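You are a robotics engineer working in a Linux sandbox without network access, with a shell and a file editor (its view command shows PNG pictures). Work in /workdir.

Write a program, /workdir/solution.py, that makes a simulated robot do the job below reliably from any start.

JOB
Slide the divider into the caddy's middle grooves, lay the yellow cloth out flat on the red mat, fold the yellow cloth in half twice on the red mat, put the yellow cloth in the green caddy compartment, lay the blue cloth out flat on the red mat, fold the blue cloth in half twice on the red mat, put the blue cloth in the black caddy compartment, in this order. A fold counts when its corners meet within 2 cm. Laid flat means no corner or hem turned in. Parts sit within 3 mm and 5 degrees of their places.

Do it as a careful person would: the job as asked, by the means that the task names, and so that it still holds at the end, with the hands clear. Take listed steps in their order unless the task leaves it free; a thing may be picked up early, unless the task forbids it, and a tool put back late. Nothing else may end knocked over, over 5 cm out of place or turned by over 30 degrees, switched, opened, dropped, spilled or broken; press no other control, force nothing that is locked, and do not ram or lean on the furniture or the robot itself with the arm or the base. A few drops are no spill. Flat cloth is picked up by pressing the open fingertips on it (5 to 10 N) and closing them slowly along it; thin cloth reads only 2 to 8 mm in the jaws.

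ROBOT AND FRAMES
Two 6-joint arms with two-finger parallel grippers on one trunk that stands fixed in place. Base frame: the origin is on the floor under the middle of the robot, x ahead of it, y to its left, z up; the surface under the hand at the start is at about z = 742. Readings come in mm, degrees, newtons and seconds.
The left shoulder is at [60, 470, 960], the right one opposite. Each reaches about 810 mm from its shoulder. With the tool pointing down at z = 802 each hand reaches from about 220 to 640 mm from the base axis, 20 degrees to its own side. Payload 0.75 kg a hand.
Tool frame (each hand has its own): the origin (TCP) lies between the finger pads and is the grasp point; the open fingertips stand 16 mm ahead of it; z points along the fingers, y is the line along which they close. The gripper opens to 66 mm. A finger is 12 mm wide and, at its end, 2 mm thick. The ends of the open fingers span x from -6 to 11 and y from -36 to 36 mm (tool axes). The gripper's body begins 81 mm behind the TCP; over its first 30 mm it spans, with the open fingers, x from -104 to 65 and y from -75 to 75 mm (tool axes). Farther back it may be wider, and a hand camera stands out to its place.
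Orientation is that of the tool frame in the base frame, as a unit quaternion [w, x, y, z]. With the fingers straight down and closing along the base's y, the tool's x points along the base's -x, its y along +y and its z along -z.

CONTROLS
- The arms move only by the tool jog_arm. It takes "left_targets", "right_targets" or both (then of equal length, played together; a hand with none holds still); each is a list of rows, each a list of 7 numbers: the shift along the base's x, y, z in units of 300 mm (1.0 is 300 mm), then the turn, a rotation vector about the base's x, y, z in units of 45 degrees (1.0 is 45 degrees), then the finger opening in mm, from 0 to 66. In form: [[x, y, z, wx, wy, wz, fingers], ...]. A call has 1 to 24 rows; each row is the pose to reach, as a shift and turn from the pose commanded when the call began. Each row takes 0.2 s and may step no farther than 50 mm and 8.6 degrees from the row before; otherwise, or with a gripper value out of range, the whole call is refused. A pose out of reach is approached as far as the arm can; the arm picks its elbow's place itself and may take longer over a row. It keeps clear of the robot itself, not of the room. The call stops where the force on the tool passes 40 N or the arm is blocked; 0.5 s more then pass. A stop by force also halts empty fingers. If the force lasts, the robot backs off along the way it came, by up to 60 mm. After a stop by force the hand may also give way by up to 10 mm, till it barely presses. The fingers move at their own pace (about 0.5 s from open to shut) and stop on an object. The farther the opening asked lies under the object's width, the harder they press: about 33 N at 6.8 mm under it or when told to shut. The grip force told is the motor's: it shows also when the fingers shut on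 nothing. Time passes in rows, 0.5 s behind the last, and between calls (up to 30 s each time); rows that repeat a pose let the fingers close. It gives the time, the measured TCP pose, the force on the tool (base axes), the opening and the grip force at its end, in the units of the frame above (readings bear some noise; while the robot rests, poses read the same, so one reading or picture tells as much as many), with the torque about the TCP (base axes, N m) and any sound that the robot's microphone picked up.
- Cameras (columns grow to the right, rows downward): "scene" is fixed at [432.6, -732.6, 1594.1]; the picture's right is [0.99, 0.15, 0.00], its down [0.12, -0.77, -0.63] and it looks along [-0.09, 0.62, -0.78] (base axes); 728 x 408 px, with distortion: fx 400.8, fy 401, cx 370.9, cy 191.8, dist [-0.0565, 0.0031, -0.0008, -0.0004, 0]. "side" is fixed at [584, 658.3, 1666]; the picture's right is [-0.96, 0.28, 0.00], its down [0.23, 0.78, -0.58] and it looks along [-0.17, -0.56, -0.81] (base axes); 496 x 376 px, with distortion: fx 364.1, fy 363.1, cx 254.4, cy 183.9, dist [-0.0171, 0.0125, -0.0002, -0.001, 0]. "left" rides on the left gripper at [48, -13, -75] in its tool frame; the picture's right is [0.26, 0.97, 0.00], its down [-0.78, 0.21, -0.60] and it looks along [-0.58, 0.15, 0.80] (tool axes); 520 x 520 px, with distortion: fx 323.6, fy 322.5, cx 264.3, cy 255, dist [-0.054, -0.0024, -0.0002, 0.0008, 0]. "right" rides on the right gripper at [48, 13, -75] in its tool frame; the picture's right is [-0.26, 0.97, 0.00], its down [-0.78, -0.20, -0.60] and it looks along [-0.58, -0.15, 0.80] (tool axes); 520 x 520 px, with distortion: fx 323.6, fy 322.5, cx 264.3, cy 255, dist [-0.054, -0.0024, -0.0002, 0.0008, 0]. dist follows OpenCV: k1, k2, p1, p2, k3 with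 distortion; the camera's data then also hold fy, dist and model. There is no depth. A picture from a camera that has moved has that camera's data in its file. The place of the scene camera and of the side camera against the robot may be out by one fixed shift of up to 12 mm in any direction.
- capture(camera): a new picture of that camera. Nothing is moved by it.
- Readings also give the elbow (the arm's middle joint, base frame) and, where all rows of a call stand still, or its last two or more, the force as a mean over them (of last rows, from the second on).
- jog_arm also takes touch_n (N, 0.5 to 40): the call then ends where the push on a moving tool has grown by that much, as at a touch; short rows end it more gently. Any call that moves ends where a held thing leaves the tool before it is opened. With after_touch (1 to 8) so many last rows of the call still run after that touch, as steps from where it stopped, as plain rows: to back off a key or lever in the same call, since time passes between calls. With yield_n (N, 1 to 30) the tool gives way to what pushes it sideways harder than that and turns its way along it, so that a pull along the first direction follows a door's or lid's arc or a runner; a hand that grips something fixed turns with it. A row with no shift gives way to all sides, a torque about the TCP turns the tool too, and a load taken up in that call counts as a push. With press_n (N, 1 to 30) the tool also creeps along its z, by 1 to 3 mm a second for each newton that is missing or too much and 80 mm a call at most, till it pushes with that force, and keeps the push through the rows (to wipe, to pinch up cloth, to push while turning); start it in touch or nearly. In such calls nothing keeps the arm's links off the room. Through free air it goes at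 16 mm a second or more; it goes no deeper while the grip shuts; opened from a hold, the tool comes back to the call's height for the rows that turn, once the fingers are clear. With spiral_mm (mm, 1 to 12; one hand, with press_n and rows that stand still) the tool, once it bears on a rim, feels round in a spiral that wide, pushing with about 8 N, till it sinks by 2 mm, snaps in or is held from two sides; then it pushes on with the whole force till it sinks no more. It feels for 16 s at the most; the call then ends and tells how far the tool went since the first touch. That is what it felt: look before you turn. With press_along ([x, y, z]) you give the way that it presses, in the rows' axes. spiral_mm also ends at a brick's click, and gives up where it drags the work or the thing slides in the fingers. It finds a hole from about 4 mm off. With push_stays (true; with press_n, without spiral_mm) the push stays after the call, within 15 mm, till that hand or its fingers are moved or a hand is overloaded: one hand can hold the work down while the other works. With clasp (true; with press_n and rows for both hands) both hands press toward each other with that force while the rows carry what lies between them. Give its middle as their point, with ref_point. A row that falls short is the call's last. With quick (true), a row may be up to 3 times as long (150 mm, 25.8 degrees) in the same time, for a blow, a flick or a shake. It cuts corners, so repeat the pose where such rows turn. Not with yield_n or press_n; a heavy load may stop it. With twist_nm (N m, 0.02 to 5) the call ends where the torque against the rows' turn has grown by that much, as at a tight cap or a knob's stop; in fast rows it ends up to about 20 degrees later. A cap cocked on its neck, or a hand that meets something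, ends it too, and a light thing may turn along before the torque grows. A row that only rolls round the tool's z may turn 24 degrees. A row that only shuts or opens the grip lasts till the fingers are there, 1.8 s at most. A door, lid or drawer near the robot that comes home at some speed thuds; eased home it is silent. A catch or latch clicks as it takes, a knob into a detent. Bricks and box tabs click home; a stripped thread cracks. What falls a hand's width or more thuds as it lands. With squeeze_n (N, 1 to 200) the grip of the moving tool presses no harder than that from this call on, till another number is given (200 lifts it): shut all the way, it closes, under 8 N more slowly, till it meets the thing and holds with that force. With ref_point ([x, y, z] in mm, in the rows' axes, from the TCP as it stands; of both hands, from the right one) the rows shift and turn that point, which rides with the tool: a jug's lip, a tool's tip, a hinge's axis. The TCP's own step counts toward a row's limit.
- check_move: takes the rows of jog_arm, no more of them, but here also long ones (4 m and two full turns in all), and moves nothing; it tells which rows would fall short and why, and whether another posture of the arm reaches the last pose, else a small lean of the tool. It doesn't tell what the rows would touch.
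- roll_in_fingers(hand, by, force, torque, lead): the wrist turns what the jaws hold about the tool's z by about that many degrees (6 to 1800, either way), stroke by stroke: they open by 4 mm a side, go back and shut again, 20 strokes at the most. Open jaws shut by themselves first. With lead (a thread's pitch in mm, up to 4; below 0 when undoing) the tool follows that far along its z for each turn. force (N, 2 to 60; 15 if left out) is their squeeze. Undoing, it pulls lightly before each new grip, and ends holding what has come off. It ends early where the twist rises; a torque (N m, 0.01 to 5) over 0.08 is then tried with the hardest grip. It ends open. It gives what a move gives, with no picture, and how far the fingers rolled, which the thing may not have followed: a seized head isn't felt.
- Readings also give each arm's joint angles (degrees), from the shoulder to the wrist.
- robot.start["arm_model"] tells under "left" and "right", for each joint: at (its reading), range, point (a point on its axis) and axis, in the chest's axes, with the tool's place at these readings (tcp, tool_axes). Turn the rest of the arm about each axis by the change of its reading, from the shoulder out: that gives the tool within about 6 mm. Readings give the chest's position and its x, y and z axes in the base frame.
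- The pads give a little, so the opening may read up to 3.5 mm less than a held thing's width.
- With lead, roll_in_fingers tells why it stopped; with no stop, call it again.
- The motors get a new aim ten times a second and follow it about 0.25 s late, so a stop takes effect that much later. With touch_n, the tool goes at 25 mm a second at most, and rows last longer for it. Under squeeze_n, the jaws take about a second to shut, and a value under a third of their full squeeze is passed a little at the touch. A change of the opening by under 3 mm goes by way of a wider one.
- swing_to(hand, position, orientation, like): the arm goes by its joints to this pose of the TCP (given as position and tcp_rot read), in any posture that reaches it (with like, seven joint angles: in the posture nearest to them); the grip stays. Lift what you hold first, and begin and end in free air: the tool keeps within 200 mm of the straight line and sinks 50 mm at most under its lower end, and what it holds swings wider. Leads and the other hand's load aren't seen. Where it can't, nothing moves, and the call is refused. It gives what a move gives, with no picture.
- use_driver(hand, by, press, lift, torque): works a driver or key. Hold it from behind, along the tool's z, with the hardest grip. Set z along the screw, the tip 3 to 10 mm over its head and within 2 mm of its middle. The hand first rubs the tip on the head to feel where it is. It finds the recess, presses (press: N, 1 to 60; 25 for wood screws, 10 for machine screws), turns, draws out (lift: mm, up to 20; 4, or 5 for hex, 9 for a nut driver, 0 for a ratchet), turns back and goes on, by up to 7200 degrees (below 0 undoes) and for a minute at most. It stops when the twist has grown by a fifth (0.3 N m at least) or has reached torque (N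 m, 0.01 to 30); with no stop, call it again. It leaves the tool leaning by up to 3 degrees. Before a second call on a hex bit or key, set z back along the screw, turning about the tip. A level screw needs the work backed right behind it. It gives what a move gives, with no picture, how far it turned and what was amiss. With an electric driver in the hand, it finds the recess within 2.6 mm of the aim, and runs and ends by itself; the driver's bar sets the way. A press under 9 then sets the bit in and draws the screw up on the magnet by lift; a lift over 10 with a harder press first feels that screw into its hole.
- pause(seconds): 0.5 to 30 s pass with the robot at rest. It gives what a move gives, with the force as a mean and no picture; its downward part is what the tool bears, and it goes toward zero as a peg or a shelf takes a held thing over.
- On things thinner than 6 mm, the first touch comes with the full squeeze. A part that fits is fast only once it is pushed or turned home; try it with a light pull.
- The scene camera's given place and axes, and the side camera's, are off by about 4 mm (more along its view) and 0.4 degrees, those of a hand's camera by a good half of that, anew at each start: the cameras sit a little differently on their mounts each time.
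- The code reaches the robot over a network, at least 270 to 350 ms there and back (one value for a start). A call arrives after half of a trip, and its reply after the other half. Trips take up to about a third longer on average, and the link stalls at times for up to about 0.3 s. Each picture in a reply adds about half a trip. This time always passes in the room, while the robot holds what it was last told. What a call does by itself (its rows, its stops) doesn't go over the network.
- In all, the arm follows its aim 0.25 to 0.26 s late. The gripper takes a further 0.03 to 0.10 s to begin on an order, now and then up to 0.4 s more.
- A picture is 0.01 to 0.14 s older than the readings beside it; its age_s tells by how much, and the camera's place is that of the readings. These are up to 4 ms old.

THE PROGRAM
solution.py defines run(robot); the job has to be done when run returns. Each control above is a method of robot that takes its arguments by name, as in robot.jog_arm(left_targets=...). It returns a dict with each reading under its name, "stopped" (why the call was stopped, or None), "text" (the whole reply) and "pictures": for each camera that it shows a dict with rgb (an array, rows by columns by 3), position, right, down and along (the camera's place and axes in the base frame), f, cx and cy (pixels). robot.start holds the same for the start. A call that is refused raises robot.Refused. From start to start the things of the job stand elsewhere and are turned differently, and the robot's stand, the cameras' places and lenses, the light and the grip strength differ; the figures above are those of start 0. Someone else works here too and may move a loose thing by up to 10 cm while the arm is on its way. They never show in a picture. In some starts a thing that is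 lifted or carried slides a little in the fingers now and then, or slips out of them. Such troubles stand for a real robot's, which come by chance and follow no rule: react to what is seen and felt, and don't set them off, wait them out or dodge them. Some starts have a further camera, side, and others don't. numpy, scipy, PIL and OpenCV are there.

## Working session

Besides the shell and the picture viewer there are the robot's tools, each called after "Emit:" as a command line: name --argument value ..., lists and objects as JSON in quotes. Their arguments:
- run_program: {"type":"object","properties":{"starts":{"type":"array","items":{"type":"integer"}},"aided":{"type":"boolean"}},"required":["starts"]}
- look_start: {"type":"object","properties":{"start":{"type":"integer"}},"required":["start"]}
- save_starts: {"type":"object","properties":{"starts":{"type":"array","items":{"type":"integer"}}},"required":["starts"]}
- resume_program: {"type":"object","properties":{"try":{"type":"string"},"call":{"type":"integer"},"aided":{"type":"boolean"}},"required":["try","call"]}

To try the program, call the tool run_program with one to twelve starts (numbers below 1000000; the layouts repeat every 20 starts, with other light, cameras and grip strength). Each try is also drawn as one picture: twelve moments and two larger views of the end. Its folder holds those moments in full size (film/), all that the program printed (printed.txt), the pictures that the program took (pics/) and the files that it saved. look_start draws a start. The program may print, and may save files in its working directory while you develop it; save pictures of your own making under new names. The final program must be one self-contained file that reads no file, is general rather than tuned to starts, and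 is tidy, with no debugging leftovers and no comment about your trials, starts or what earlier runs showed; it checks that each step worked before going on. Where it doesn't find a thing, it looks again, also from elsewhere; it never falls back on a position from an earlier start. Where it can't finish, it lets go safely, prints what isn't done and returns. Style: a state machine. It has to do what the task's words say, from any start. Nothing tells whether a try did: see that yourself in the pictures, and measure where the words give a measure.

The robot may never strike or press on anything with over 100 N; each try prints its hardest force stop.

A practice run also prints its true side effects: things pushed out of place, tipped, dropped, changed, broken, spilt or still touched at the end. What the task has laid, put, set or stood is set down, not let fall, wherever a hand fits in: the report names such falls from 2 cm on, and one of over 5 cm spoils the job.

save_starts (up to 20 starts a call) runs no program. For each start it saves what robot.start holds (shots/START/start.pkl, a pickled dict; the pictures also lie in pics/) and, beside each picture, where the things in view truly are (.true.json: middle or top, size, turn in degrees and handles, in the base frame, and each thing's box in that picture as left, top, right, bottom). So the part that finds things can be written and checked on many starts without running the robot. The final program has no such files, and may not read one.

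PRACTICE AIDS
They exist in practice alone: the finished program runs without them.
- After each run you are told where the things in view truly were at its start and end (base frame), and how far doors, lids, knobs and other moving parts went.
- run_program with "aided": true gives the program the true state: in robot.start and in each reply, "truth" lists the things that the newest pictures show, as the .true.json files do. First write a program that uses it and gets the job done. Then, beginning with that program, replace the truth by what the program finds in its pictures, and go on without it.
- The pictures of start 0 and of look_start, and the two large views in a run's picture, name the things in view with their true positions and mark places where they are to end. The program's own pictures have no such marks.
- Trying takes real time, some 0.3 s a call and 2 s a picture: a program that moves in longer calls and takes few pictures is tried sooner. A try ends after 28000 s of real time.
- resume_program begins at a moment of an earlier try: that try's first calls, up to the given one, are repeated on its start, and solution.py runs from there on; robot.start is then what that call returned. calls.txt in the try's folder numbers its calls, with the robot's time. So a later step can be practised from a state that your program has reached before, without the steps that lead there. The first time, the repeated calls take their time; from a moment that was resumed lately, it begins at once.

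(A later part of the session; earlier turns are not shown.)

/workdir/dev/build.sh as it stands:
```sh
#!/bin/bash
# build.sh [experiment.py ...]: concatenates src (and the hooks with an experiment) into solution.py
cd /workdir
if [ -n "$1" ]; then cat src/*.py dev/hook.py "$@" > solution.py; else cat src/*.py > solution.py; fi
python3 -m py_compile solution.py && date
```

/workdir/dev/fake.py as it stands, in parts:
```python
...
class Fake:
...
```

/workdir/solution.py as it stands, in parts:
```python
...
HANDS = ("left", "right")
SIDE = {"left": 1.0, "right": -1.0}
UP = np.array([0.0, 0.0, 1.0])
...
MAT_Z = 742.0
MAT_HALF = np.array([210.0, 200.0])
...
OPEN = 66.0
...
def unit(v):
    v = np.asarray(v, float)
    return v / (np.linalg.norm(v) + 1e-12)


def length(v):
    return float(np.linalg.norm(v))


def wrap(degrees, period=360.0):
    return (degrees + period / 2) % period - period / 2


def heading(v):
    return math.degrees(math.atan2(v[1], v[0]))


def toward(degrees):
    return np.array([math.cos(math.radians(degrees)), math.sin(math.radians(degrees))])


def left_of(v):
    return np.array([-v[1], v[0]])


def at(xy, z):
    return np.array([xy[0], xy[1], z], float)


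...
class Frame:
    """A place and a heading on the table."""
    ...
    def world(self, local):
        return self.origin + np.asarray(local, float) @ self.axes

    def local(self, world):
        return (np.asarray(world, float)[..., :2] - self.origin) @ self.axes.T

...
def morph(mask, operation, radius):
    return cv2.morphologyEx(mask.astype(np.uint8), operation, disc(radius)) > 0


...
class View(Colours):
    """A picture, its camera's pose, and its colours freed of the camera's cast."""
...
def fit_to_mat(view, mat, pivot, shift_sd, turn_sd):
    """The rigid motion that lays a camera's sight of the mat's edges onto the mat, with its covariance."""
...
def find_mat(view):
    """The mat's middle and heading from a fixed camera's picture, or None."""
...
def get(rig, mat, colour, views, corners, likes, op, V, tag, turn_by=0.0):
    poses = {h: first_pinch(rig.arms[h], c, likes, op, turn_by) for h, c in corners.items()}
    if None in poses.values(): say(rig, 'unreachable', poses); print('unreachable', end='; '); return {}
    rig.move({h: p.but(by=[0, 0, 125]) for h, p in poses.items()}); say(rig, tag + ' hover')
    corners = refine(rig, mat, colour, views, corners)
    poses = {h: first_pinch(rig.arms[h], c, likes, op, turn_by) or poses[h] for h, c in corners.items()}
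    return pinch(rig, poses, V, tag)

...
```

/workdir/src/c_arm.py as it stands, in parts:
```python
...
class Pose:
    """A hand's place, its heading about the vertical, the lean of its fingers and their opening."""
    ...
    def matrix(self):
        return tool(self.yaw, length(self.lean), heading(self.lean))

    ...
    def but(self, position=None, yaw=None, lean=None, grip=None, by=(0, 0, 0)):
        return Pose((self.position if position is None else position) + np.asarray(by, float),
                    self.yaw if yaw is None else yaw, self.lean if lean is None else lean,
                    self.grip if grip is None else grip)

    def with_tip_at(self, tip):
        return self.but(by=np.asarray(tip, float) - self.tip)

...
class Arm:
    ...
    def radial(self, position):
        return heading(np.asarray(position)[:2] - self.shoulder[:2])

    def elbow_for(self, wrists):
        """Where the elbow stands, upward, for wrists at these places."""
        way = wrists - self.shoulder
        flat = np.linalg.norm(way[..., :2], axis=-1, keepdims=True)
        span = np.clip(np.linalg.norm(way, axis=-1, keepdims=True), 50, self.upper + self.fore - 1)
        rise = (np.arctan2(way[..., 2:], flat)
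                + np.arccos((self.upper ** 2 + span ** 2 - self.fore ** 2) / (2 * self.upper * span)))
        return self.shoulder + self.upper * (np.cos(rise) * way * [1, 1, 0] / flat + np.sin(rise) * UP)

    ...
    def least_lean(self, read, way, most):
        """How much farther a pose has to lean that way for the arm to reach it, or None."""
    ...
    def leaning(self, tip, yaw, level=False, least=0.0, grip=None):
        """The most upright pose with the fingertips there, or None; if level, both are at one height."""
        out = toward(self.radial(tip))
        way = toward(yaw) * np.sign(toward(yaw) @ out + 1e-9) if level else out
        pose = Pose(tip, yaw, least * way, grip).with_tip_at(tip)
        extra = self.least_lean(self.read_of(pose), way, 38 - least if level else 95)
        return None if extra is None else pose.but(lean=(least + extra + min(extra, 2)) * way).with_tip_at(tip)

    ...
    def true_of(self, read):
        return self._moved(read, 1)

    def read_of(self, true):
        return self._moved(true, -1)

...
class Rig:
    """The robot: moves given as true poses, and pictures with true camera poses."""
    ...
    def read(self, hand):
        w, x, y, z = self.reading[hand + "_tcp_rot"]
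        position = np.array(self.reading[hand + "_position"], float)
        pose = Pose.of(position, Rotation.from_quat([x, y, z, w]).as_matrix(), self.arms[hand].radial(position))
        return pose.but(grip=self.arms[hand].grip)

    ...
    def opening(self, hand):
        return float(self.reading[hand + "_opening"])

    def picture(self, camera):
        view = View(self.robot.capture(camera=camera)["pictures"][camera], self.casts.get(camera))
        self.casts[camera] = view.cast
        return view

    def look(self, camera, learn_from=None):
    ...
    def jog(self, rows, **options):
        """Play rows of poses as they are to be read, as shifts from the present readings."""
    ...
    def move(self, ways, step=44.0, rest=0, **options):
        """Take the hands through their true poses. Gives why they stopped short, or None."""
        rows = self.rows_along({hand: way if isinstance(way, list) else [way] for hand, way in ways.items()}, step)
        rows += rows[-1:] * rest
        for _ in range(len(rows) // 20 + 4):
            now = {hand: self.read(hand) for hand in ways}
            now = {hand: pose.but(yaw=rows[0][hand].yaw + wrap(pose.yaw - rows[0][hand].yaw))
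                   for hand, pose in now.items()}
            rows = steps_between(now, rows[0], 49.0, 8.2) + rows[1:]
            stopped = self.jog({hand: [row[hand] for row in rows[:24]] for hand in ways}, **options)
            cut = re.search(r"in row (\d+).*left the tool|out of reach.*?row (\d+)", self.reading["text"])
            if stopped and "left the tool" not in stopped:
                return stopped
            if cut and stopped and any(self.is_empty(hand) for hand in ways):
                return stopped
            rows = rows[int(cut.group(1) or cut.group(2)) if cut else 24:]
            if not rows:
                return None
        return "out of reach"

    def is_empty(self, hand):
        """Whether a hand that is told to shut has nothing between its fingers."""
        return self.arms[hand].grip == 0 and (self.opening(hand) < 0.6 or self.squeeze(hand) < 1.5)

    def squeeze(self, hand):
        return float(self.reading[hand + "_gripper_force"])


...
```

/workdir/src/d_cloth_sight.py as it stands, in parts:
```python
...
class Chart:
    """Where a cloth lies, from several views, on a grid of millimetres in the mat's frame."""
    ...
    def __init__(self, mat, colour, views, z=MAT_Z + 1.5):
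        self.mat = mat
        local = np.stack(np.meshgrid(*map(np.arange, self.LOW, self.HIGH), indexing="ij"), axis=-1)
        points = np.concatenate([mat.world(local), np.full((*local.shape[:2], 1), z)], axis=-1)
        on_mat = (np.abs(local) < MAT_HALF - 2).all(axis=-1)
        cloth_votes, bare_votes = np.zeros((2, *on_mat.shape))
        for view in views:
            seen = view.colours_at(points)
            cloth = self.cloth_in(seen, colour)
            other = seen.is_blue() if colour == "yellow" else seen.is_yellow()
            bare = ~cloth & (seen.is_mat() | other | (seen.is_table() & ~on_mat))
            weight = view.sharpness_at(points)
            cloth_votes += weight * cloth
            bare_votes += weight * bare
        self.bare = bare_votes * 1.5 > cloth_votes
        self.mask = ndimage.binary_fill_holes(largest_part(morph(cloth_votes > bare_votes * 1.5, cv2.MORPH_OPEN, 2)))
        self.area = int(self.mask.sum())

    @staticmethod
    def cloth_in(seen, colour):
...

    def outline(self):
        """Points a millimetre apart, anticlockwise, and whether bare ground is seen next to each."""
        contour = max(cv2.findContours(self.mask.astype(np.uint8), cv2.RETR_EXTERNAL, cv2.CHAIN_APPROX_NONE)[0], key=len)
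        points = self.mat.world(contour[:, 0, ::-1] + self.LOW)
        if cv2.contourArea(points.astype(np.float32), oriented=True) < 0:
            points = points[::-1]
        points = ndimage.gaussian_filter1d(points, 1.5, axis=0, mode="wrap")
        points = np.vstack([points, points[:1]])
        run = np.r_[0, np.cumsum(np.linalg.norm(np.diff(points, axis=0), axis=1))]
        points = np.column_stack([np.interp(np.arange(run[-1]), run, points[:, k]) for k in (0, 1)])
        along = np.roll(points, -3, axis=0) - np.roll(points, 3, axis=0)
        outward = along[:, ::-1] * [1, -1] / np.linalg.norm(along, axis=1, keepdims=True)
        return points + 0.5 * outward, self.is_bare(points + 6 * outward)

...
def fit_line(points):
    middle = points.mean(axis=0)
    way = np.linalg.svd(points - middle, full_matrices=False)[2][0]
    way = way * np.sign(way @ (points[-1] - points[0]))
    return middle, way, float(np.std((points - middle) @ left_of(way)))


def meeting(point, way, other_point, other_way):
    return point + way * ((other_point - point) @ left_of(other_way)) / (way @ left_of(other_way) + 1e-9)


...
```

View /workdir/pics/o.png

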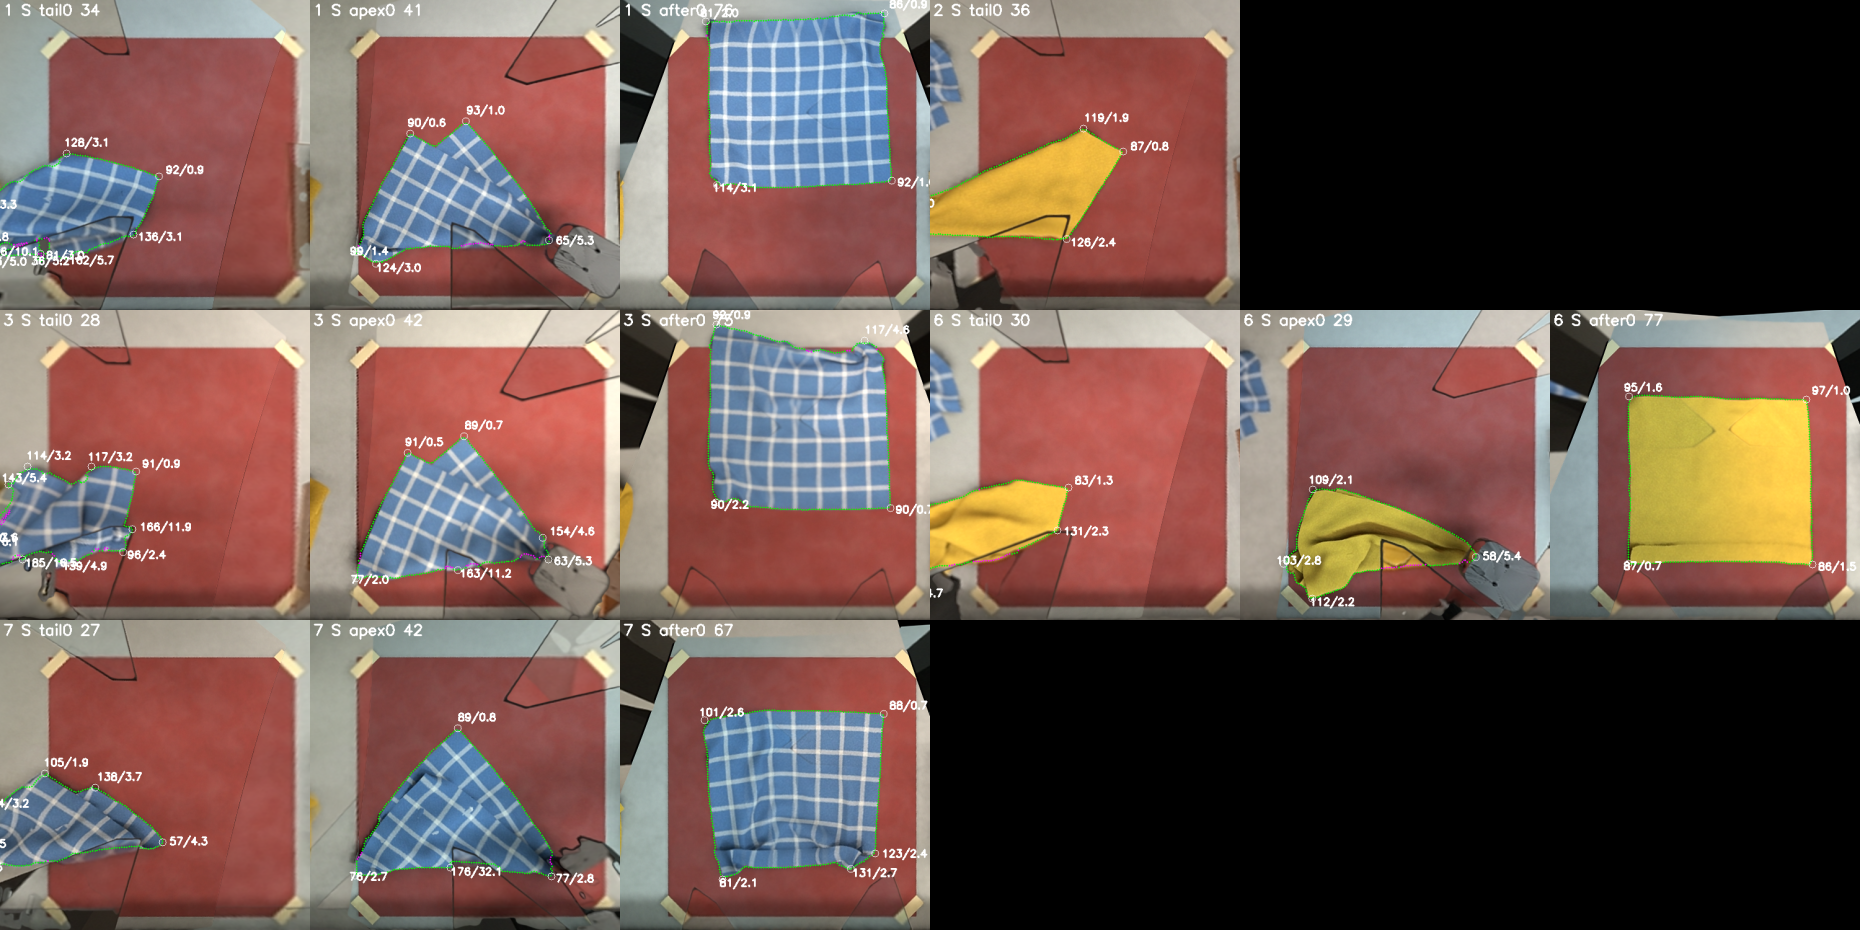

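```bash
cd /workdir; cp -r src dev/src_v1; python3 - <<'EOF'
import re
s=open('src/d_cloth_sight.py').read()
s=s.replace('''        self.area = int(self.mask.sum())
''','''        self.area = int(self.mask.sum())
        self.middle = mat.world(np.argwhere(self.mask).mean(axis=0) + self.LOW) if self.area else None
''')
s=s.replace('''    def outline(self):
''','''    def has_left(self, earlier):
        """Whether the cloth has gone from where an earlier chart showed it."""
        return (morph(earlier.mask, cv2.MORPH_ERODE, 15) & self.bare).sum() > 1200

    def outline(self):
''')
s+='''

class Quad:
    """The four-sided figure nearest to a cloth's outline; side k runs anticlockwise from corner k."""

    def __init__(self, chart):
        points, free = chart.outline()
        box = cv2.boxPoints(cv2.minAreaRect(points.astype(np.float32))).astype(float)
        if cv2.contourArea(box.astype(np.float32), oriented=True) < 0:
            box = box[::-1]
        lines = [self.side_near(points, start, end) for start, end in zip(box, np.roll(box, -1, axis=0))]
        corners = np.array([meeting(*lines[k - 1], *lines[k]) for k in range(4)])
        self.corners = np.roll(corners, -int(np.argmin(corners[:, 0] + np.roll(corners[:, 0], -1))), axis=0)
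        self.edges = np.roll(self.corners, -1, axis=0) - self.corners
        self.sides = np.linalg.norm(self.edges, axis=1)
        self.middles = self.corners + self.edges / 2
        self.missing = np.linalg.norm(points - self.corners[:, None], axis=2).min(axis=1)
        depths = [(points - corner) @ left_of(unit(edge)) for corner, edge in zip(self.corners, self.edges)]
        self.ragged = float(np.abs(np.min(depths, axis=0)).max())
        self.free = float(free.mean())

    @staticmethod
    def side_near(points, start, end):
        way = unit(end - start)
        share, depth = (points - start) @ way / length(end - start), (points - start) @ left_of(way)
        near = (np.abs(share - 0.5) < 0.42) & (depth < 0.4 * depth.max())
        return fit_line(points[near])[:2] if near.sum() > 10 else (start, way)
'''
open('src/d_cloth_sight.py','w').write(s)
EOF
cat > src/e_handling.py <<'EOF'


# ---------------------------------------------------------------- pinching and laying cloth

CLOTH = 296.0
PINCH = 48.0


def pinch_at(arm, xy, closing, opening, turn_by=0.0, z=MAT_Z):
    """The pose for a pinch there that leaves the wrist room to turn by so much, or None."""
    liked = arm.radial(xy) - np.clip(turn_by / 2, -70, 70)
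    return arm.leaning(at(xy, z + 1), liked + wrap(heading(closing) + 90 - liked, 180), level=True, grip=opening)


def corner_pinch(arm, corner, closing, opening, turn_by):
    """A pinch just inside a corner, along the hem that runs nearest to a direction if the arm can do that."""
    angle = math.radians(np.clip(corner.angle, 20, 170))
    choices = []
    for k in sorted((0, 1), key=lambda k: -abs(corner.edges[k] @ closing)):
        hem = corner.edges[k]
        inside = left_of(hem) * (1 - 2 * k)
        choices.append((corner.tip + 12 * inside + hem * (8 + np.clip(12 / math.tan(angle), 0, 18)), hem))
    choices.append((corner.tip + corner.inward * min(10 / math.sin(angle / 2), 24), corner.inward))
    poses = (pinch_at(arm, outer + way * opening / 2, way, opening, turn_by) for outer, way in choices)
    return next((pose for pose in poses if pose is not None), None)


def inward_lean(gap):
    """How far the fingertips of two hands lean toward each other to keep the grippers apart."""
    return float(np.clip((190 - gap) / 4, 0, 25))


def crease_pinches(rig, left_end, right_end, opening):
    """Pinches across a line at both of its ends, or None."""
    poses = {}
    lean = inward_lean(length(left_end - right_end) - 24)
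    for hand, end, other in (("left", left_end, right_end), ("right", right_end, left_end)):
        arm, inward = rig.arms[hand], unit(other - end)
        tip = at(end + 12 * inward, MAT_Z + 1)
        pose = Pose(tip, heading(inward) + (180 if lean else 0), lean * inward, opening).with_tip_at(tip)
        extra = arm.least_lean(arm.read_of(pose), inward, 38 - lean)
        if extra is None:
            return None
        poses[hand] = pose.but(lean=(lean + extra + min(extra, 2)) * inward).with_tip_at(tip)
    return poses


def pinch(rig, poses):
    """Press the open fingertips on the cloth and close them. Gives whether every hand holds it."""
    if rig.move({hand: pose.but(by=[0, 0, 20]) for hand, pose in poses.items()}, step=36):
        return False
    rig.move({hand: pose.but(by=UP + 0.7 * (pose.tip - rig.pose(hand).tip) * [1, 1, 0])
              for hand, pose in poses.items()}, step=12)
    for pressing in (6, 1, 1):
        rig.jog({hand: [rig.read(hand)] * pressing + [rig.read(hand).but(grip=0)] * 2 for hand in poses},
                press_n=7, squeeze_n=40)
        if all(rig.opening(hand) < 14 for hand in poses):
            break
    slack = [hand for hand in poses if rig.squeeze(hand) < 15 and rig.opening(hand) > 0.6]
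    if slack:
        rig.jog({hand: [rig.read(hand).but(grip=grip) for grip in (rig.opening(hand) + 1.5, 0, 0)] for hand in slack})
    return all(map(rig.holds, poses))


def lay(rig, end, chord, span, drop, travel, tilt=0.0):
    """Let the cloth hang between both hands, and lay it down by drawing it along to an end.

    The line from the right hand to the left turns to the heading chord. A travel above zero goes
    to the left of that line. Gives whether both hands still hold.
    """
    now = {hand: rig.pose(hand) for hand in HANDS}
    line = (now["left"].tip - now["right"].tip)[:2]
    middle = now["right"].tip[:2] + line / 2
    turn_by = wrap(chord - heading(line))
    path = travel * toward(chord + 90)
    start = end - path

    def pose(hand, spot, height, turned, gap, tilted):
        arm, across = rig.arms[hand], SIDE[hand] * toward(heading(line) + turned * turn_by)
        tip = at(spot + across * gap / 2, MAT_Z + height)
        twist = wrap(now[hand].yaw - arm.radial(now[hand].tip))
        twist += turned * (turn_by + arm.radial(now[hand].tip)
                           - arm.radial(end + SIDE[hand] * toward(chord) * gap / 2))
        final = arm.radial(end + SIDE[hand] * toward(chord) * gap / 2)
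        yaw = arm.radial(tip) + np.clip(twist + turned * (final - arm.radial(tip)), -165, 165)
        return Pose(tip, yaw, -inward_lean(gap) * across - tilted * tilt * unit(path), 0).with_tip_at(tip)

    top = drop + 35
    rise = [(middle, 100, 0.1, min(length(line), span) - 6, 0), ((middle + start) / 2, top, 0.7, span - 8, 0),
            (start, top, 1, span - 6, 0)]
    fall = [(start + share * path, height, 1, span - 4, share)
            for share, height in ((0.13, 0.95 * drop), (0.48, 0.45 * drop), (0.8, 0.08 * drop + 16), (1, 11))]
    for stations, step, rest in ((rise, 40, 2), (fall, 20 + drop / 18, 0)):
        stopped = rig.move({hand: [pose(hand, *station) for station in stations] for hand in HANDS}, step, rest)
        if stopped or not all(map(rig.holds, HANDS)):
            return False
    return True


def let_go(rig, hands, opening, z=MAT_Z + 4, away=(0.0, 0.0)):
    """Bring the fingertips down to a height, open them, and lift them off."""
    ways = {}
    for hand in hands:
        now = rig.pose(hand)
        down = now.with_tip_at(at(now.tip, min(z, now.tip[2])))
        ways[hand] = [down, down.but(grip=opening), down.but(grip=opening),
                      down.but(grip=opening, by=at(away, 0) - 20 * down.matrix[:, 2]),
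                      down.but(grip=opening, by=at(away, 30) - 45 * down.matrix[:, 2])]
    rig.move(ways, step=36)
EOF
cat > src/f_cloth_job.py <<'EOF'


# ---------------------------------------------------------------- the work on one cloth

class Machine:
    """States are methods that give the name of the next state; each may be entered only so often."""

    FIRST = None
    LIMITS = {}

    def work(self):
        """Gives whether the machine came to its goal."""
        self.visits = dict.fromkeys(self.LIMITS, 0)
        state = self.FIRST
        while state != "done":
            self.visits[state] += 1
            if self.visits[state] > self.LIMITS[state]:
                return False
            state = getattr(self, state)()
        return True


def lookout(rig, mat, hand, x=10, y=205, z=1025, yaw=127):
    """A pose high on the hand's own side of the mat, its camera looking inward."""
    side = SIDE[hand]
    return rig.arms[hand].leaning(at(mat.world([x, y * side]), z), mat.yaw - yaw * side, grip=OPEN)


class ClothJob(Machine):
    FIRST = "inspect"
    LIMITS = dict(inspect=12, draw_out=5, take_tail=5, take_neighbour=5, smooth=5, fold_once=2, check_once=3,
                  fold_twice=2, check_twice=3, stow=2, check_stowed=2)
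    V = dict(op=PINCH, tilt=0, gap=22, one=False, stow=0)

    def __init__(self, rig, mat, colour, compartment):
        self.rig, self.mat, self.colour, self.compartment = rig, mat, colour, compartment
        self.views, self.chart = [], None
        self.missed = []
        self.smoothings = 0
        self.lane = mat.origin[1] / 2

    # -- looking

    def see(self, poses, fixed=False):
        self.rig.move(poses)
        self.views = [self.rig.look(hand, self.mat) for hand in poses]
        self.views += [self.rig.look(camera) for camera in self.rig.fixed if fixed]
        self.chart = Chart(self.mat, self.colour, self.views)
        return self.chart.area > 3000

    def see_mat(self, **place):
        return self.see({hand: lookout(self.rig, self.mat, hand, **place) for hand in HANDS})

    def is_on_mat(self):
        return (np.abs(self.mat.local(self.chart.outline()[0])) < MAT_HALF + 3).all()

    def is_flat(self):
        quad = Quad(self.chart)
        return (self.is_on_mat() and quad.free > 0.85 and quad.sides.min() > CLOTH - 14
                and self.chart.area > 0.955 * CLOTH ** 2 and quad.missing.max() < 9 and quad.ragged < 9)

    def best_corner(self, hand, cost):
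        def total(corner):
            return corner.doubt + cost(corner) + 1.5 * sum(length(corner.tip - tip) < 25 for tip in self.missed)

        corners = [corner for corner in self.chart.corners()
                   if corner_pinch(self.rig.arms[hand], corner, corner.inward, OPEN, 0) is not None]
        return min(corners, key=total, default=None)

    def near_corners(self):
        """The two ends of the hem nearest to the robot, if the cloth lies mostly open."""
        if self.chart.area < 0.68 * CLOTH ** 2:
            return None
        corners = self.chart.corners()
        ends = {hand: min(corners, key=lambda corner: length(corner.tip - spot) + 4 * corner.doubt)
                for hand, spot in zip(HANDS, Quad(self.chart).corners)}
        return ends if 215 < length(ends["left"].tip - ends["right"].tip) < CLOTH + 20 else None

    # -- taking hold

    def take(self, corners, closings, opening, turn_by):
        """Pinch corners, aiming again from just above them. Gives whether all are held."""
        def poses():
            return {hand: corner_pinch(self.rig.arms[hand], corner, closings[hand], opening, turn_by)
                    for hand, corner in corners.items()}

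        aims = poses()
        if None in aims.values() or self.rig.move({hand: aim.but(by=125 * UP) for hand, aim in aims.items()}):
            self.missed += [corner.tip for corner in corners.values()]
            return False
        closer = Chart(self.mat, self.colour, self.views + [self.rig.look(hand) for hand in corners])
        if closer.area < 3000 or closer.has_left(self.chart):
            return False
        seen = closer.corners()
        for hand, corner in corners.items():
            again = min(seen, key=lambda other: length(other.tip - corner.tip), default=corner)
            corners[hand] = again if length(again.tip - corner.tip) < 25 else corner
        if pinch(self.rig, {hand: pose or aims[hand] for hand, pose in poses().items()}):
            self.missed = []
            return True
        self.missed += [corner.tip for corner in corners.values()]
        let_go(self.rig, corners, opening)
        return False

    def take_corner(self, hand, corner, opening, turn_by=0.0):
        longer = max(corner.runs, key=lambda end: length(end - corner.tip))
        return self.take({hand: corner}, {hand: unit(longer - corner.tip)}, opening, turn_by)

    def start_again(self):
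        let_go(self.rig, [hand for hand in HANDS if self.rig.arms[hand].grip == 0], OPEN)
        return "inspect"

    def held_gap(self):
        return length((self.rig.pose("left").tip - self.rig.pose("right").tip)[:2])

    # -- states

    def inspect(self):
        if not (self.see_mat() and self.is_on_mat()):
            self.views += [self.rig.look(camera) for camera in self.rig.fixed]
            rough = Chart(self.mat, self.colour, self.views)
            x, y = self.mat.local(rough.middle) if rough.area > 3000 else (30, 320)
            self.chart = rough
            if y > 150:
                self.see({"left": lookout(self.rig, self.mat, "left", x - 20, y + 60, 1025, 90)}, fixed=True)
            if self.chart.area < 3000:
                return "inspect"
        if self.is_flat():
            return "fold_once"
        return "smooth" if self.near_corners() else "draw_out"

    def draw_out(self):
        """Drag the cloth out by one corner, so that the opposite one trails behind."""
        rig, arm = self.rig, self.rig.arms["left"]
        corner = self.best_corner("left", lambda c: -max(length(end - c.tip) for end in c.runs) / 80)
        if corner is None:
            return "inspect"
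        turn_by = wrap(-70 - heading(corner.inward))
        if not self.take_corner("left", corner, OPEN, turn_by):
            return "inspect"
        now = rig.pose("left")
        here = now.tip[:2]
        start, end = np.array([self.mat.origin[0] + 50, -110]), np.array([290, self.mat.origin[1] + 300])
        first = now.yaw - arm.radial(here)
        last = np.clip(now.yaw + turn_by - arm.radial(end), -160, 160)
        stations = [(here, 950, 0.3), ((here + start) / 2, 1150, 0.8), (start, 1150, 1)]
        stations += [(start + share * (end - start), z, 1)
                     for share, z in ((0.12, 1090), (0.45, 920), (0.72, 800), (1, 765))]
        stopped = rig.move({"left": [Pose(at(xy, z), arm.radial(xy) + first + turned * (last - first), grip=0)
                                     for xy, z, turned in stations]}, step=40)
        return "take_tail" if not stopped and rig.holds("left") else self.start_again()

    def take_tail(self):
        """Take the trailing corner too, and lay the cloth down as a triangle."""
        anchor = self.rig.pose("left").tip[:2]
        if not self.see({"right": lookout(self.rig, self.mat, "right", 0, 60, 1010, 90)}, fixed=True):
            return self.start_again()
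        corner = self.best_corner("right", lambda c: -length(c.tip - anchor) / 25)
        if corner is None or length(corner.tip - anchor) < 200 or len(self.missed) > 2:
            return self.start_again()
        if not self.take_corner("right", corner, PINCH):
            return "take_tail"
        if not lay(self.rig, np.array([282, self.mat.origin[1] + 30]), 90, self.held_gap(), 250, 330):
            return self.start_again()
        let_go(self.rig, ["left"], OPEN)
        return "take_neighbour"

    def take_neighbour(self):
        """Take the triangle's tip, a corner next to the held one, and lay the cloth open."""
        anchor = self.rig.pose("right").tip[:2]
        if not self.see({"left": lookout(self.rig, self.mat, "left", 30, 120, 1010, 110)}, fixed=True):
            return self.start_again()
        corner = self.best_corner(
            "left", lambda c: max(abs(length(c.tip - anchor) - 270) - 30, 0) / 20 - c.tip[0] / 150)
        if corner is None or length(corner.tip - anchor) < 190 or len(self.missed) > 2:
            return self.start_again()
        if not self.take_corner("left", corner, PINCH, wrap(90 - heading(corner.tip - anchor))):
            return "take_neighbour"
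        span = np.clip(self.held_gap(), CLOTH - 2 * PINCH - 16, CLOTH - 24)
        lay(self.rig, np.array([595, self.lane]), 90, span, 275, -315)
        self.smoothings = 0
        return self.start_again()

    def smooth(self):
        """Lift the open cloth by its near hem and lay it down again; every third time, end for end."""
        corners = self.near_corners()
        hem = corners["left"].tip - corners["right"].tip
        if not self.take(corners, dict.fromkeys(HANDS, left_of(unit(hem))), PINCH, wrap(90 - heading(hem))):
            return "inspect"
        self.smoothings += 1
        end, travel = (595, -315) if self.smoothings % 3 == 0 else (295, 345)
        lay(self.rig, np.array([end, self.lane]), 90, self.held_gap(), 262, travel)
        let_go(self.rig, HANDS, PINCH + 12)
        return "inspect"

    def fold(self, ends, end, chord):
        """Lift the cloth by both ends of its middle line, and lay the hanging halves down together."""
        V = self.V
        poses = crease_pinches(self.rig, *sorted(ends, key=lambda spot: -spot[1]), V['op'])
        if poses is None or self.rig.move({hand: pose.but(by=100 * UP) for hand, pose in poses.items()}):
            return
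        if Chart(self.mat, self.colour, [self.rig.look(hand) for hand in HANDS]).has_left(self.chart):
            return
        if pinch(self.rig, poses) and lay(self.rig, end, chord, self.held_gap(), 140, 195, V['tilt']):
            let_go(self.rig, HANDS, V['gap'], MAT_Z + 11, 14 * toward(chord + 90))
        else:
            let_go(self.rig, HANDS, PINCH)

    def fold_once(self):
        if self.V['one']:
            self.fold(Quad(self.chart).middles[1::2], np.array([350, self.lane - 20]), 90)
        else:
            self.fold(Quad(self.chart).middles[1::2], np.array([self.mat.origin[0] / 2 + 220, 100]), 8)
        return "check_once"

    def check_once(self):
        self.see_mat()
        sides = np.sort(Quad(self.chart).sides)
        return "fold_twice" if sides[1] < 190 and sides[2] > 260 else "inspect"

    def fold_twice(self):
        quad = Quad(self.chart)
        longer = int(quad.sides[1] > quad.sides[0])
        if self.V['one']:
            rig = self.rig
            pose = pinch_at(rig.arms["right"], quad.middles.mean(axis=0), quad.edges[longer], self.V['op'], 90)
            rig.move({"right": pose.but(by=100 * UP)})
            if pinch(rig, {"right": pose}):
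                now = rig.pose("right")
                P = lambda x, h, yaw=90: Pose(at((x, -20), MAT_Z + h), yaw, grip=0).with_tip_at(at((x, -20), MAT_Z + h))
                rig.move({"right": [now.but(by=100 * UP), P(545, 175)]}, rest=2)
                rig.move({"right": [P(520, 133), P(450, 63), P(390, 27), P(350, 11)]}, step=28)
            let_go(rig, ["right"], self.V['gap'], MAT_Z + 11, (-14, 0))
        else:
            self.fold(quad.middles[longer::2], np.array([350, -10]), 90)
        return "check_twice"

    def check_twice(self):
        self.see_mat(x=0, y=150, z=930, yaw=90)
        return "stow" if Quad(self.chart).sides.max() < 200 else "done"

    def stow(self):
        rig, quad, V = self.rig, Quad(self.chart), self.V
        side = (0, 2, 0)[V['stow']]
        inward = left_of(unit(quad.edges[side]))
        op = (PINCH, PINCH, OPEN)[V['stow']]
        pose = pinch_at(rig.arms["right"], quad.middles[side] + inward * (op / 2 + 8), inward, op, -90)
        rig.move({"left": lookout(rig, self.mat, "left"), "right": pose.but(by=100 * UP)})
        if not pinch(rig, {"right": pose}):
            let_go(rig, ["right"], op)
            return "check_twice"
        now = rig.pose("right")
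        body = toward(heading(inward) - now.yaw)
        floor = 747
        def P(along, height):
            tip = at(self.compartment + along * body, floor + height)
            return Pose(tip, 0, grip=0).with_tip_at(tip)
        rig.move({"right": [now.but(by=90 * UP), now.but(by=210 * UP), P(62, 205)]}, rest=2)
        rig.move({"right": [P(62, 125), P(45, 85), P(0, 40), P(-35, 20), P(-55, 12)]}, step=22)
        let_go(rig, ["right"], op + 8, floor + 9)
        return "check_stowed"

    def check_stowed(self):
        rig = self.rig
        rig.move({"right": rig.arms["right"].leaning(at(self.compartment + [0, -75], 900), 90, grip=OPEN)})
        rig.look("right")
        return "done"
EOF
python3 - <<'EOF'
s=open('/workdir/src/c_arm.py').read()
a=s.index('    def is_empty'); b=s.index('    def squeeze')
s=s[:a]+'''    def holds(self, hand):
        return self.arms[hand].grip == 0 and self.opening(hand) > 0.6 and self.squeeze(hand) > 1.0

'''+s[b:]
s=s.replace("any(self.is_empty(hand) for hand in ways)","any(rows[0][hand].grip == rows[-1][hand].grip == 0 and not self.holds(hand)\n                                       for hand in ways)")
open('/workdir/src/c_arm.py','w').write(s)
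EOF
cat > dev/hook.py <<'EOF'


# ---- development hooks
import pickle, time, traceback, os, json, glob, sys
np.set_printoptions(suppress=True, precision=1, linewidth=170)
STATE = ['start']
def stack_tag():
    names = []; f = sys._getframe(1)
    while f:
        names.append(f.f_code.co_name); f = f.f_back
    skip = {'stack_tag', 'call', 'jog', 'move', 'look', 'picture', '_logged_look', '_logged_jog', 'wrapped', 'work', 'run', 'experiment', '<module>', '<listcomp>', '<dictcomp>', 'snap', 'see_mat', 'take_corner', '_run'}
    names = names[:names.index('work')] if 'work' in names else names[:6]
    names = [n for n in names if n not in skip][::-1]
    return STATE[0] + ' ' + '.'.join(names[1:])
class Logged:
    def __init__(s, robot):
        s._r = robot; s.start = robot.start; s.Refused = robot.Refused; s.log = []; s.n = 0; s.t0 = time.time(); s.last = robot.start; s.tag = ''
    def __getattr__(s, name):
        f = getattr(s._r, name)
        def call(**kw):
            t = time.time()
            rep = f(**kw); s.n += 1; tag = stack_tag() + s.tag
            if name == 'capture':
                s.log.append(('cap', kw['camera'], dict(rep, reading=s.last, tag=tag, n=s.n)))
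            else:
                if 'clock' in rep: s.last = rep
                s.log.append((name, kw, dict(rep, tag=tag, n=s.n, real=time.time() - t)))
            return rep
        return call
def say(*more):
    with open('trace.txt', 'a') as f: print(*more, file=f)
_jog = Rig.jog
def _logged_jog(rig, rows, **k):
    before = rig.reading['clock']; out = _jog(rig, rows, **k); r = rig.reading
    say('#%d %s t=%.1f n%d' % (rig.robot.n, stack_tag(), r['clock'], len(list(rows.values())[0])), (r['stopped'] or '')[:80], 'REACH' if 'out of reach' in r['text'] else '',
        *['| %s tip%s aim%s yaw%.0f lean%s F%s o%.1f g%.0f' % (h[0], rig.pose(h).tip, rig.arms[h].true_of(rows[h][-1]).tip, rig.pose(h).yaw, rig.pose(h).lean.round(), np.array(r[h + '_contact_force']).round(), r[h + '_opening'], r[h + '_gripper_force']) for h in rows])
    return out
Rig.jog = _logged_jog
_look = Rig.look
def _logged_look(self, camera, *a, **k):
    v = _look(self, camera, *a, **k)
    p = self.robot.log[-1][2]['pictures'][camera]
    p['raw'] = {k: p[k] for k in ('position', 'right', 'down', 'along')}
    p['position'] = v.position; p['right'], p['down'], p['along'] = v.axes; p['cast'] = v.cast
    return v
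Rig.look = _logged_look
def snap(rig, cams, tag):
    rig.robot.tag = ' ' + tag
    for c in cams: rig.look(c)
    rig.robot.tag = ''
def start_number(robot):
    return int(os.getcwd().split('start')[-1].split('_')[0])
def checkpoint(rig, name, **extra):
    pickle.dump(dict(arms={h: a.__dict__ for h, a in rig.arms.items()}, fixed=rig.fixed, casts=rig.casts, n=rig.robot.n, **extra), open('cp_%s.pkl' % name, 'wb'))
def wrap_states(cls):
    for name in cls.LIMITS:
        def make(name, f):
            def wrapped(self):
                STATE[0] = '%s:%s%d' % (getattr(self, 'colour', 'd')[0], name, self.visits[name])
                out = f(self); more = ''
                if name in ('inspect', 'check_once', 'check_twice') and self.chart is not None and self.chart.area > 3000:
                    q = Quad(self.chart)
                    more = '%dk %s m%.0f r%.0f' % (self.chart.area // 1000, q.sides.round().astype(int), q.missing.max(), q.ragged)
                    say('   corners', q.corners.round().tolist(), 'free %.2f' % q.free)
                say('==', STATE[0], '->', out, 't=%.0f real=%.0f' % (self.rig.reading['clock'], time.time() - self.rig.robot.t0), more)
                return out
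            return wrapped
        setattr(cls, name, make(name, getattr(cls, name)))
for _c in Machine.__subclasses__(): wrap_states(_c)
_run = globals().get('run')
def run(robot):
    robot = Logged(robot)
    try:
        (globals().get('experiment') or _run)(robot)
    except Exception:
        traceback.print_exc(file=open('trace.txt', 'a')); print(traceback.format_exc()[-600:])
    finally:
        pickle.dump(robot.log, open('log.pkl', 'wb'))
EOF
cat > dev/common.py <<'EOF'

def calibrate(robot):
    rig = Rig(robot)
    mats = [m for m in (find_mat(View(robot.start['pictures'][c])) for c in rig.fixed) if m is not None]
    mat = Frame(np.mean([m.origin for m in mats], axis=0), np.mean([m.yaw for m in mats]))
    for x, y, z, yaw, lean in ((-150, 170, 900, -35, 0), (-40, 200, 880, -70, 24), (170, 210, 900, -135, 0), (50, 220, 960, -105, 0), (-110, 200, 1064, -62, 0)):
        rig.move({h: rig.arms[h].leaning(at(mat.world([x, y * SIDE[h]]), z), yaw * SIDE[h], least=lean, grip=OPEN) for h in HANDS})
        for h in HANDS: rig.look(h, mat)
    for c in rig.fixed:
        v = rig.picture(c); f = fit_to_mat(v, mat, v.position, 12.0, 0.5)
        if f is not None: rig.fixed[c] = f[0]
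    say('calibrated', mat.origin, rig.arms['left'].errors, rig.arms['right'].errors, rig.fixed)
    checkpoint(rig, 'start', mat=mat.__dict__)
    return rig, mat
EOF
cat > dev/e9.py <<'EOF'

_let_go = let_go
def let_go(rig, hands, *a, **k):
    more = any(s in STATE[0] for s in ('fold', 'stow', 'smooth'))
    if more: snap(rig, list(hands) + list(rig.fixed)[:1], 'held')
    _let_go(rig, hands, *a, **k)
    if more: snap(rig, hands, 'left')
_move = Rig.move
def wrapped(rig, ways, step=44.0, rest=0, **k):
    out = _move(rig, ways, step, rest, **k)
    if rest and any(s in STATE[0] for s in ('fold', 'stow')): snap(rig, rig.fixed, 'hang')
    return out
Rig.move = wrapped

def experiment(robot):
    k = start_number(robot) % 12
    colour = 'blue' if k % 3 == 1 else 'yellow'
    ClothJob.V = V = dict(op=[48, 62][k % 2], tilt=[0, 20][k // 2 % 2], gap=[22, 40][k // 4 % 2], one=k in (3, 8, 10), stow=k // 2 % 3)
    rig, mat = calibrate(robot)
    say('variant', colour, V)
    print(colour, ClothJob(rig, mat, colour, mat.world([5 + (108 if colour == 'blue' else -108), -405])).work())
EOF
bash dev/build.sh dev/common.py dev/e9.py
cat > dev/fake_states.py <<'EOF'
import sys; sys.path.insert(0,'/workdir/dev')
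import fake, os
for i in map(int, sys.argv[1:]):
    d='/tmp/fake_start%d'%i; os.makedirs(d,exist_ok=True); os.chdir(d)
    if os.path.exists('trace.txt'): os.remove('trace.txt')
    g={'__name__':'solution'}; exec(compile(open('/workdir/solution.py').read(),'/workdir/solution.py','exec'),g)
    np=g['np']; cv2=g['cv2']
    R=lambda x0,x1,y0,y1:[(x0,y0),(x1,y0),(x1,y1),(x0,y1)]
    shapes={'inspect1':R(-150,-20,250,380),'draw_out1':R(-150,-20,250,380),'take_tail1':[(-110,290),(-110,0),(-20,-60),(40,30)],'take_neighbour1':[(-120,-120),(70,60),(-120,200)],
      'inspect2':R(-70,200,-145,145),'smooth1':R(-70,200,-145,145),'inspect3':R(-124,172,-148,148),'fold_once1':R(-124,172,-148,148),'check_once1':R(-130,166,-40,108),'fold_twice1':R(-130,166,-40,108),'check_twice1':R(-65,83,-84,64)}
    def init(c, mat, colour, views, z=0):
        c.mat = mat; m = np.zeros(c.HIGH - c.LOW, np.uint8); p=np.array(shapes[g['STATE'][0][2:]])+[400,0]-mat.origin-c.LOW
        cv2.fillPoly(m,[p[:,::-1].round().astype(np.int32)],1); c.mask=m>0; c.bare = ~c.mask; c.area = c.mask.sum(); c.middle=mat.world(np.argwhere(c.mask).mean(axis=0) + c.LOW)
    g['Chart'].__init__=init
    g['run'](fake.Fake(i)); print(); os.system('cut -c1-250 trace.txt | grep -E "%s"' % os.environ.get('G','==|Error'))
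EOF
G="==|Error|lay|stow" python3 dev/fake_states.py 0; python3 dev/fake_states.py 3 10 | tail -8
```

```text
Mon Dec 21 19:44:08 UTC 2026
variant yellow {'op': 48, 'tilt': 0, 'gap': 22, 'one': False, 'stow': 0}
== y:inspect1 -> draw_out t=16 real=2 17k [131 131 131 131] m1 r1
== y:draw_out1 -> take_tail t=42 real=3 
#45 y:take_tail1 lay t=55.8 n19   | l tip[ 612.   254.4 1026.8] aim[ 612.   254.4 1026.8] yaw-36 lean[17. -6.] F[-0. -1.  0.] o1.3 g30 | r tip[ 612.4 -118.4 1025.1] aim[ 612.4 -118.4 1025.1] yaw46 lean[29. 18.] F[-1.  1.  0.] o1.3 g30
#46 y:take_tail1 lay t=60.3 n18   | l tip[280.8 255.5 752.8] aim[280.8 255.5 752.8] yaw-36 lean[0. 0.] F[-0. -1.  0.] o1.3 g30 | r tip[ 282.1 -119.5  753. ] aim[ 282.1 -119.5  753. ] yaw45 lean[0. 0.] F[-1.  1.  0.] o1.3 g30
== y:take_tail1 -> take_neighbour t=62 real=4 
#57 y:take_neighbour1 lay t=77.0 n14   | l tip[ 278.8  128.5 1051.8] aim[ 278.8  128.5 1051.8] yaw-3 lean[0. 0.] F[-0. -1.  0.] o1.3 g30 | r tip[ 280.3  -91.  1051.9] aim[ 280.3  -91.  1051.9] yaw89 lean[0. 0.] F[-1.  1.  0.] o1.3 g30
#58 y:take_neighbour1 lay t=80.7 n14   | l tip[594.8 129.4 752.7] aim[594.8 129.4 752.7] yaw-3 lean[ 8. -4.] F[-0. -1.  0.] o1.3 g30 | r tip[594.9 -91.6 752. ] aim[594.9 -91.6 752. ] yaw89 lean[15. 11.] F[-1.  1.  0.] o1.3 g30
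== y:take_neighbour1 -> inspect t=83 real=4 
== y:inspect2 -> smooth t=87 real=4 78k [291 271 291 271] m1 r1
#69 y:smooth1 lay t=98.7 n17   | l tip[ 640.1  148.7 1038.5] aim[ 640.1  148.7 1038.5] yaw-90 lean[ 31. -15.] F[-0. -1.  0.] o1.3 g30 | r tip[ 640.5 -110.7 1036.7] aim[ 640.5 -110.7 1036.7] yaw91 lean[36. 22.] F[-1.  1.  0.] o1.3 g30
#70 y:smooth1 lay t=103.5 n20   | l tip[293.7 149.7 752.7] aim[293.7 149.7 752.7] yaw-90 lean[0. 0.] F[-0. -1.  0.] o1.3 g30 | r tip[ 295.1 -112.1  753. ] aim[ 295.1 -112.1  753. ] yaw90 lean[0. 0.] F[-1.  1.  0.] o1.3 g30
== y:smooth1 -> inspect t=106 real=5 
== y:inspect3 -> fold_once t=108 real=5 88k [297 297 297 297] m1 r1
#86 y:fold_once1 fold.lay t=120.5 n23   | l tip[606.  -75.9 916.1] aim[606.  -75.9 916.1] yaw-172 lean[ 38. -35.] F[-0. -1.  0.] o1.3 g30 | r tip[ 341.9 -111.5  916.9] aim[ 341.9 -111.5  916.9] yaw8 lean[0. 0.] F[-1.  1.  0.] o1.3 g30
#89 y:fold_once1 fold.lay t=125.7 n22   | l tip[579.4 117.9 752.7] aim[579.4 117.9 752.7] yaw-172 lean[ 6. -4.] F[-0. -1.  0.] o1.3 g30 | r tip[313.4  81.4 752.6] aim[313.4  81.4 752.6] yaw8 lean[2. 5.] F[-1.  1.  0.] o1.3 g30
== y:fold_once1 -> check_once t=128 real=6 
== y:check_once1 -> fold_twice t=132 real=7 44k [149 297 149 297] m1 r1
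#106 y:fold_twice1 fold.lay t=148.3 n10   | l tip[544.7  48.3 916.8] aim[544.7  48.3 916.8] yaw90 lean[  5. -22.] F[-0. -1.  0.] o1.3 g30 | r tip[544.6 -69.1 916.5] aim[544.6 -69.1 916.5] yaw-90 lean[ 5. 22.] F[-1.  1.  0.] o1.3 g30
#109 y:fold_twice1 fold.lay t=151.3 n11   | l tip[348.9  49.3 752.7] aim[348.9  49.3 752.7] yaw90 lean[  0. -17.] F[-0. -1.  0.] o1.3 g30 | r tip[350.1 -70.1 753. ] aim[350.1 -70.1 753. ] yaw-90 lean[ 0. 17.] F[-1.  1.  0.] o1.3 g30
== y:fold_twice1 -> check_twice t=153 real=7 
== y:check_twice1 -> stow t=160 real=8 22k [149 149 149 149] m1 r1
#120 y:stow1  t=162.3 n6   | l tip[ 462.   242.8 1024.9] aim[ 462.   242.8 1024.9] yaw-127 lean[0. 0.] F[-0. -1.  0.] o66.0 g30 | r tip[366.9 -10.  842.9] aim[366.9 -10.  842.9] yaw90 lean[0. 0.] F[-1.  1.  0.] o48.0 g30
#121 y:stow1 pinch t=163.8 n3   | r tip[366.9 -10.  762.9] aim[366.9 -10.  762.9] yaw90 lean[0. 0.] F[-1.  1.  0.] o48.0 g30
#122 y:stow1 pinch t=165.0 n2   | r tip[366.8 -10.1 743.9] aim[366.8 -10.1 743.9] yaw90 lean[0. 0.] F[-1.  1.  0.] o48.0 g30
#123 y:stow1 pinch t=167.5 n8   | r tip[366.8 -10.1 743.9] aim[366.8 -10.1 743.9] yaw90 lean[0. 0.] F[-1.  1.  0.] o1.3 g30
#124 y:stow1  t=172.5 n21   | r tip[ 351.3 -429.2  951.9] aim[ 351.3 -429.2  951.9] yaw0 lean[ 0. -0.] F[-1.  1.  0.] o1.3 g30
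#127 y:stow1  t=175.8 n12   | r tip[ 351.2 -312.1  758.9] aim[ 351.2 -312.1  758.9] yaw0 lean[0. 0.] F[-1.  1.  0.] o1.3 g30
#130 y:stow1 let_go.let_go t=177.8 n6   | r tip[ 351.3 -312.   830.9] aim[ 351.3 -312.   830.9] yaw0 lean[0. 0.] F[-1.  1.  0.] o56.0 g30
== y:stow1 -> check_stowed t=178 real=8 
#132 y:check_stowed1  t=181.3 n13   | r tip[ 351.3 -442.1  899.9] aim[ 351.3 -442.1  899.9] yaw90 lean[0. 0.] F[-1.  1.  0.] o66.0 g30
== y:check_stowed1 -> done t=181 real=8 
yellow True

== b:fold_twice1 -> check_twice t=140 real=7 
== b:check_twice1 -> stow t=142 real=8 22k [149 149 149 149] m1 r1
== b:stow1 -> check_stowed t=160 real=8 
== b:check_stowed1 -> done t=163 real=8 
yellow True

blue True
```

```bash
cd /workdir; python3 - <<'EOF'
s=open('src/e_handling.py').read()
a=s.index("        twist = wrap(now[hand].yaw"); b=s.index("        return Pose(tip, yaw, -inward_lean")
s=s[:a]+"""        yaw = arm.within_turn(tip, now[hand].yaw + turned * turn_by)
"""+s[b:]
open('src/e_handling.py','w').write(s)
s=open('src/c_arm.py').read()
s=s.replace('''    def elbow_for(self''','''    def within_turn(self, position, yaw):
        """The heading nearest to this one that the wrist reaches there without going round."""
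        radial = self.radial(position)
        return float(np.clip(yaw, radial - 165, radial + 165))

    def elbow_for(self''')
open('src/c_arm.py','w').write(s)
EOF
bash dev/build.sh dev/common.py dev/e9.py; G="Error|lay" python3 dev/fake_states.py 0 | cut -c1-220 | tail -8
```

```text
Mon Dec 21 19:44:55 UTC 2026
#69 y:smooth1 lay t=98.5 n17   | l tip[ 640.1  148.7 1038.5] aim[ 640.1  148.7 1038.5] yaw-90 lean[ 31. -15.] F[-0. -1.  0.] o1.3 g30 | r tip[ 640.5 -110.7 1036.7] aim[ 640.5 -110.7 1036.7] yaw91 lean[36. 22.] F[-1.  1. 
#70 y:smooth1 lay t=103.3 n20   | l tip[293.7 149.7 752.7] aim[293.7 149.7 752.7] yaw-90 lean[0. 0.] F[-0. -1.  0.] o1.3 g30 | r tip[ 295.1 -112.1  753. ] aim[ 295.1 -112.1  753. ] yaw90 lean[0. 0.] F[-1.  1.  0.] o1.3 g
#86 y:fold_once1 fold.lay t=120.2 n23   | l tip[606.  -75.9 916.1] aim[606.  -75.9 916.1] yaw-172 lean[ 38. -35.] F[-0. -1.  0.] o1.3 g30 | r tip[ 341.9 -111.5  916.9] aim[ 341.9 -111.5  916.9] yaw8 lean[0. 0.] F[-1.  1.
#89 y:fold_once1 fold.lay t=125.5 n22   | l tip[579.4 117.9 752.7] aim[579.4 117.9 752.7] yaw-172 lean[ 6. -4.] F[-0. -1.  0.] o1.3 g30 | r tip[313.4  81.4 752.6] aim[313.4  81.4 752.6] yaw8 lean[2. 5.] F[-1.  1.  0.] o1
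#106 y:fold_twice1 fold.lay t=148.1 n10   | l tip[544.7  48.3 916.8] aim[544.7  48.3 916.8] yaw90 lean[  5. -22.] F[-0. -1.  0.] o1.3 g30 | r tip[544.6 -69.1 916.5] aim[544.6 -69.1 916.5] yaw-90 lean[ 5. 22.] F[-1.  1.  
#109 y:fold_twice1 fold.lay t=151.1 n11   | l tip[348.9  49.3 752.7] aim[348.9  49.3 752.7] yaw90 lean[  0. -17.] F[-0. -1.  0.] o1.3 g30 | r tip[350.1 -70.1 753. ] aim[350.1 -70.1 753. ] yaw-90 lean[ 0. 17.] F[-1.  1.  
yellow True
```

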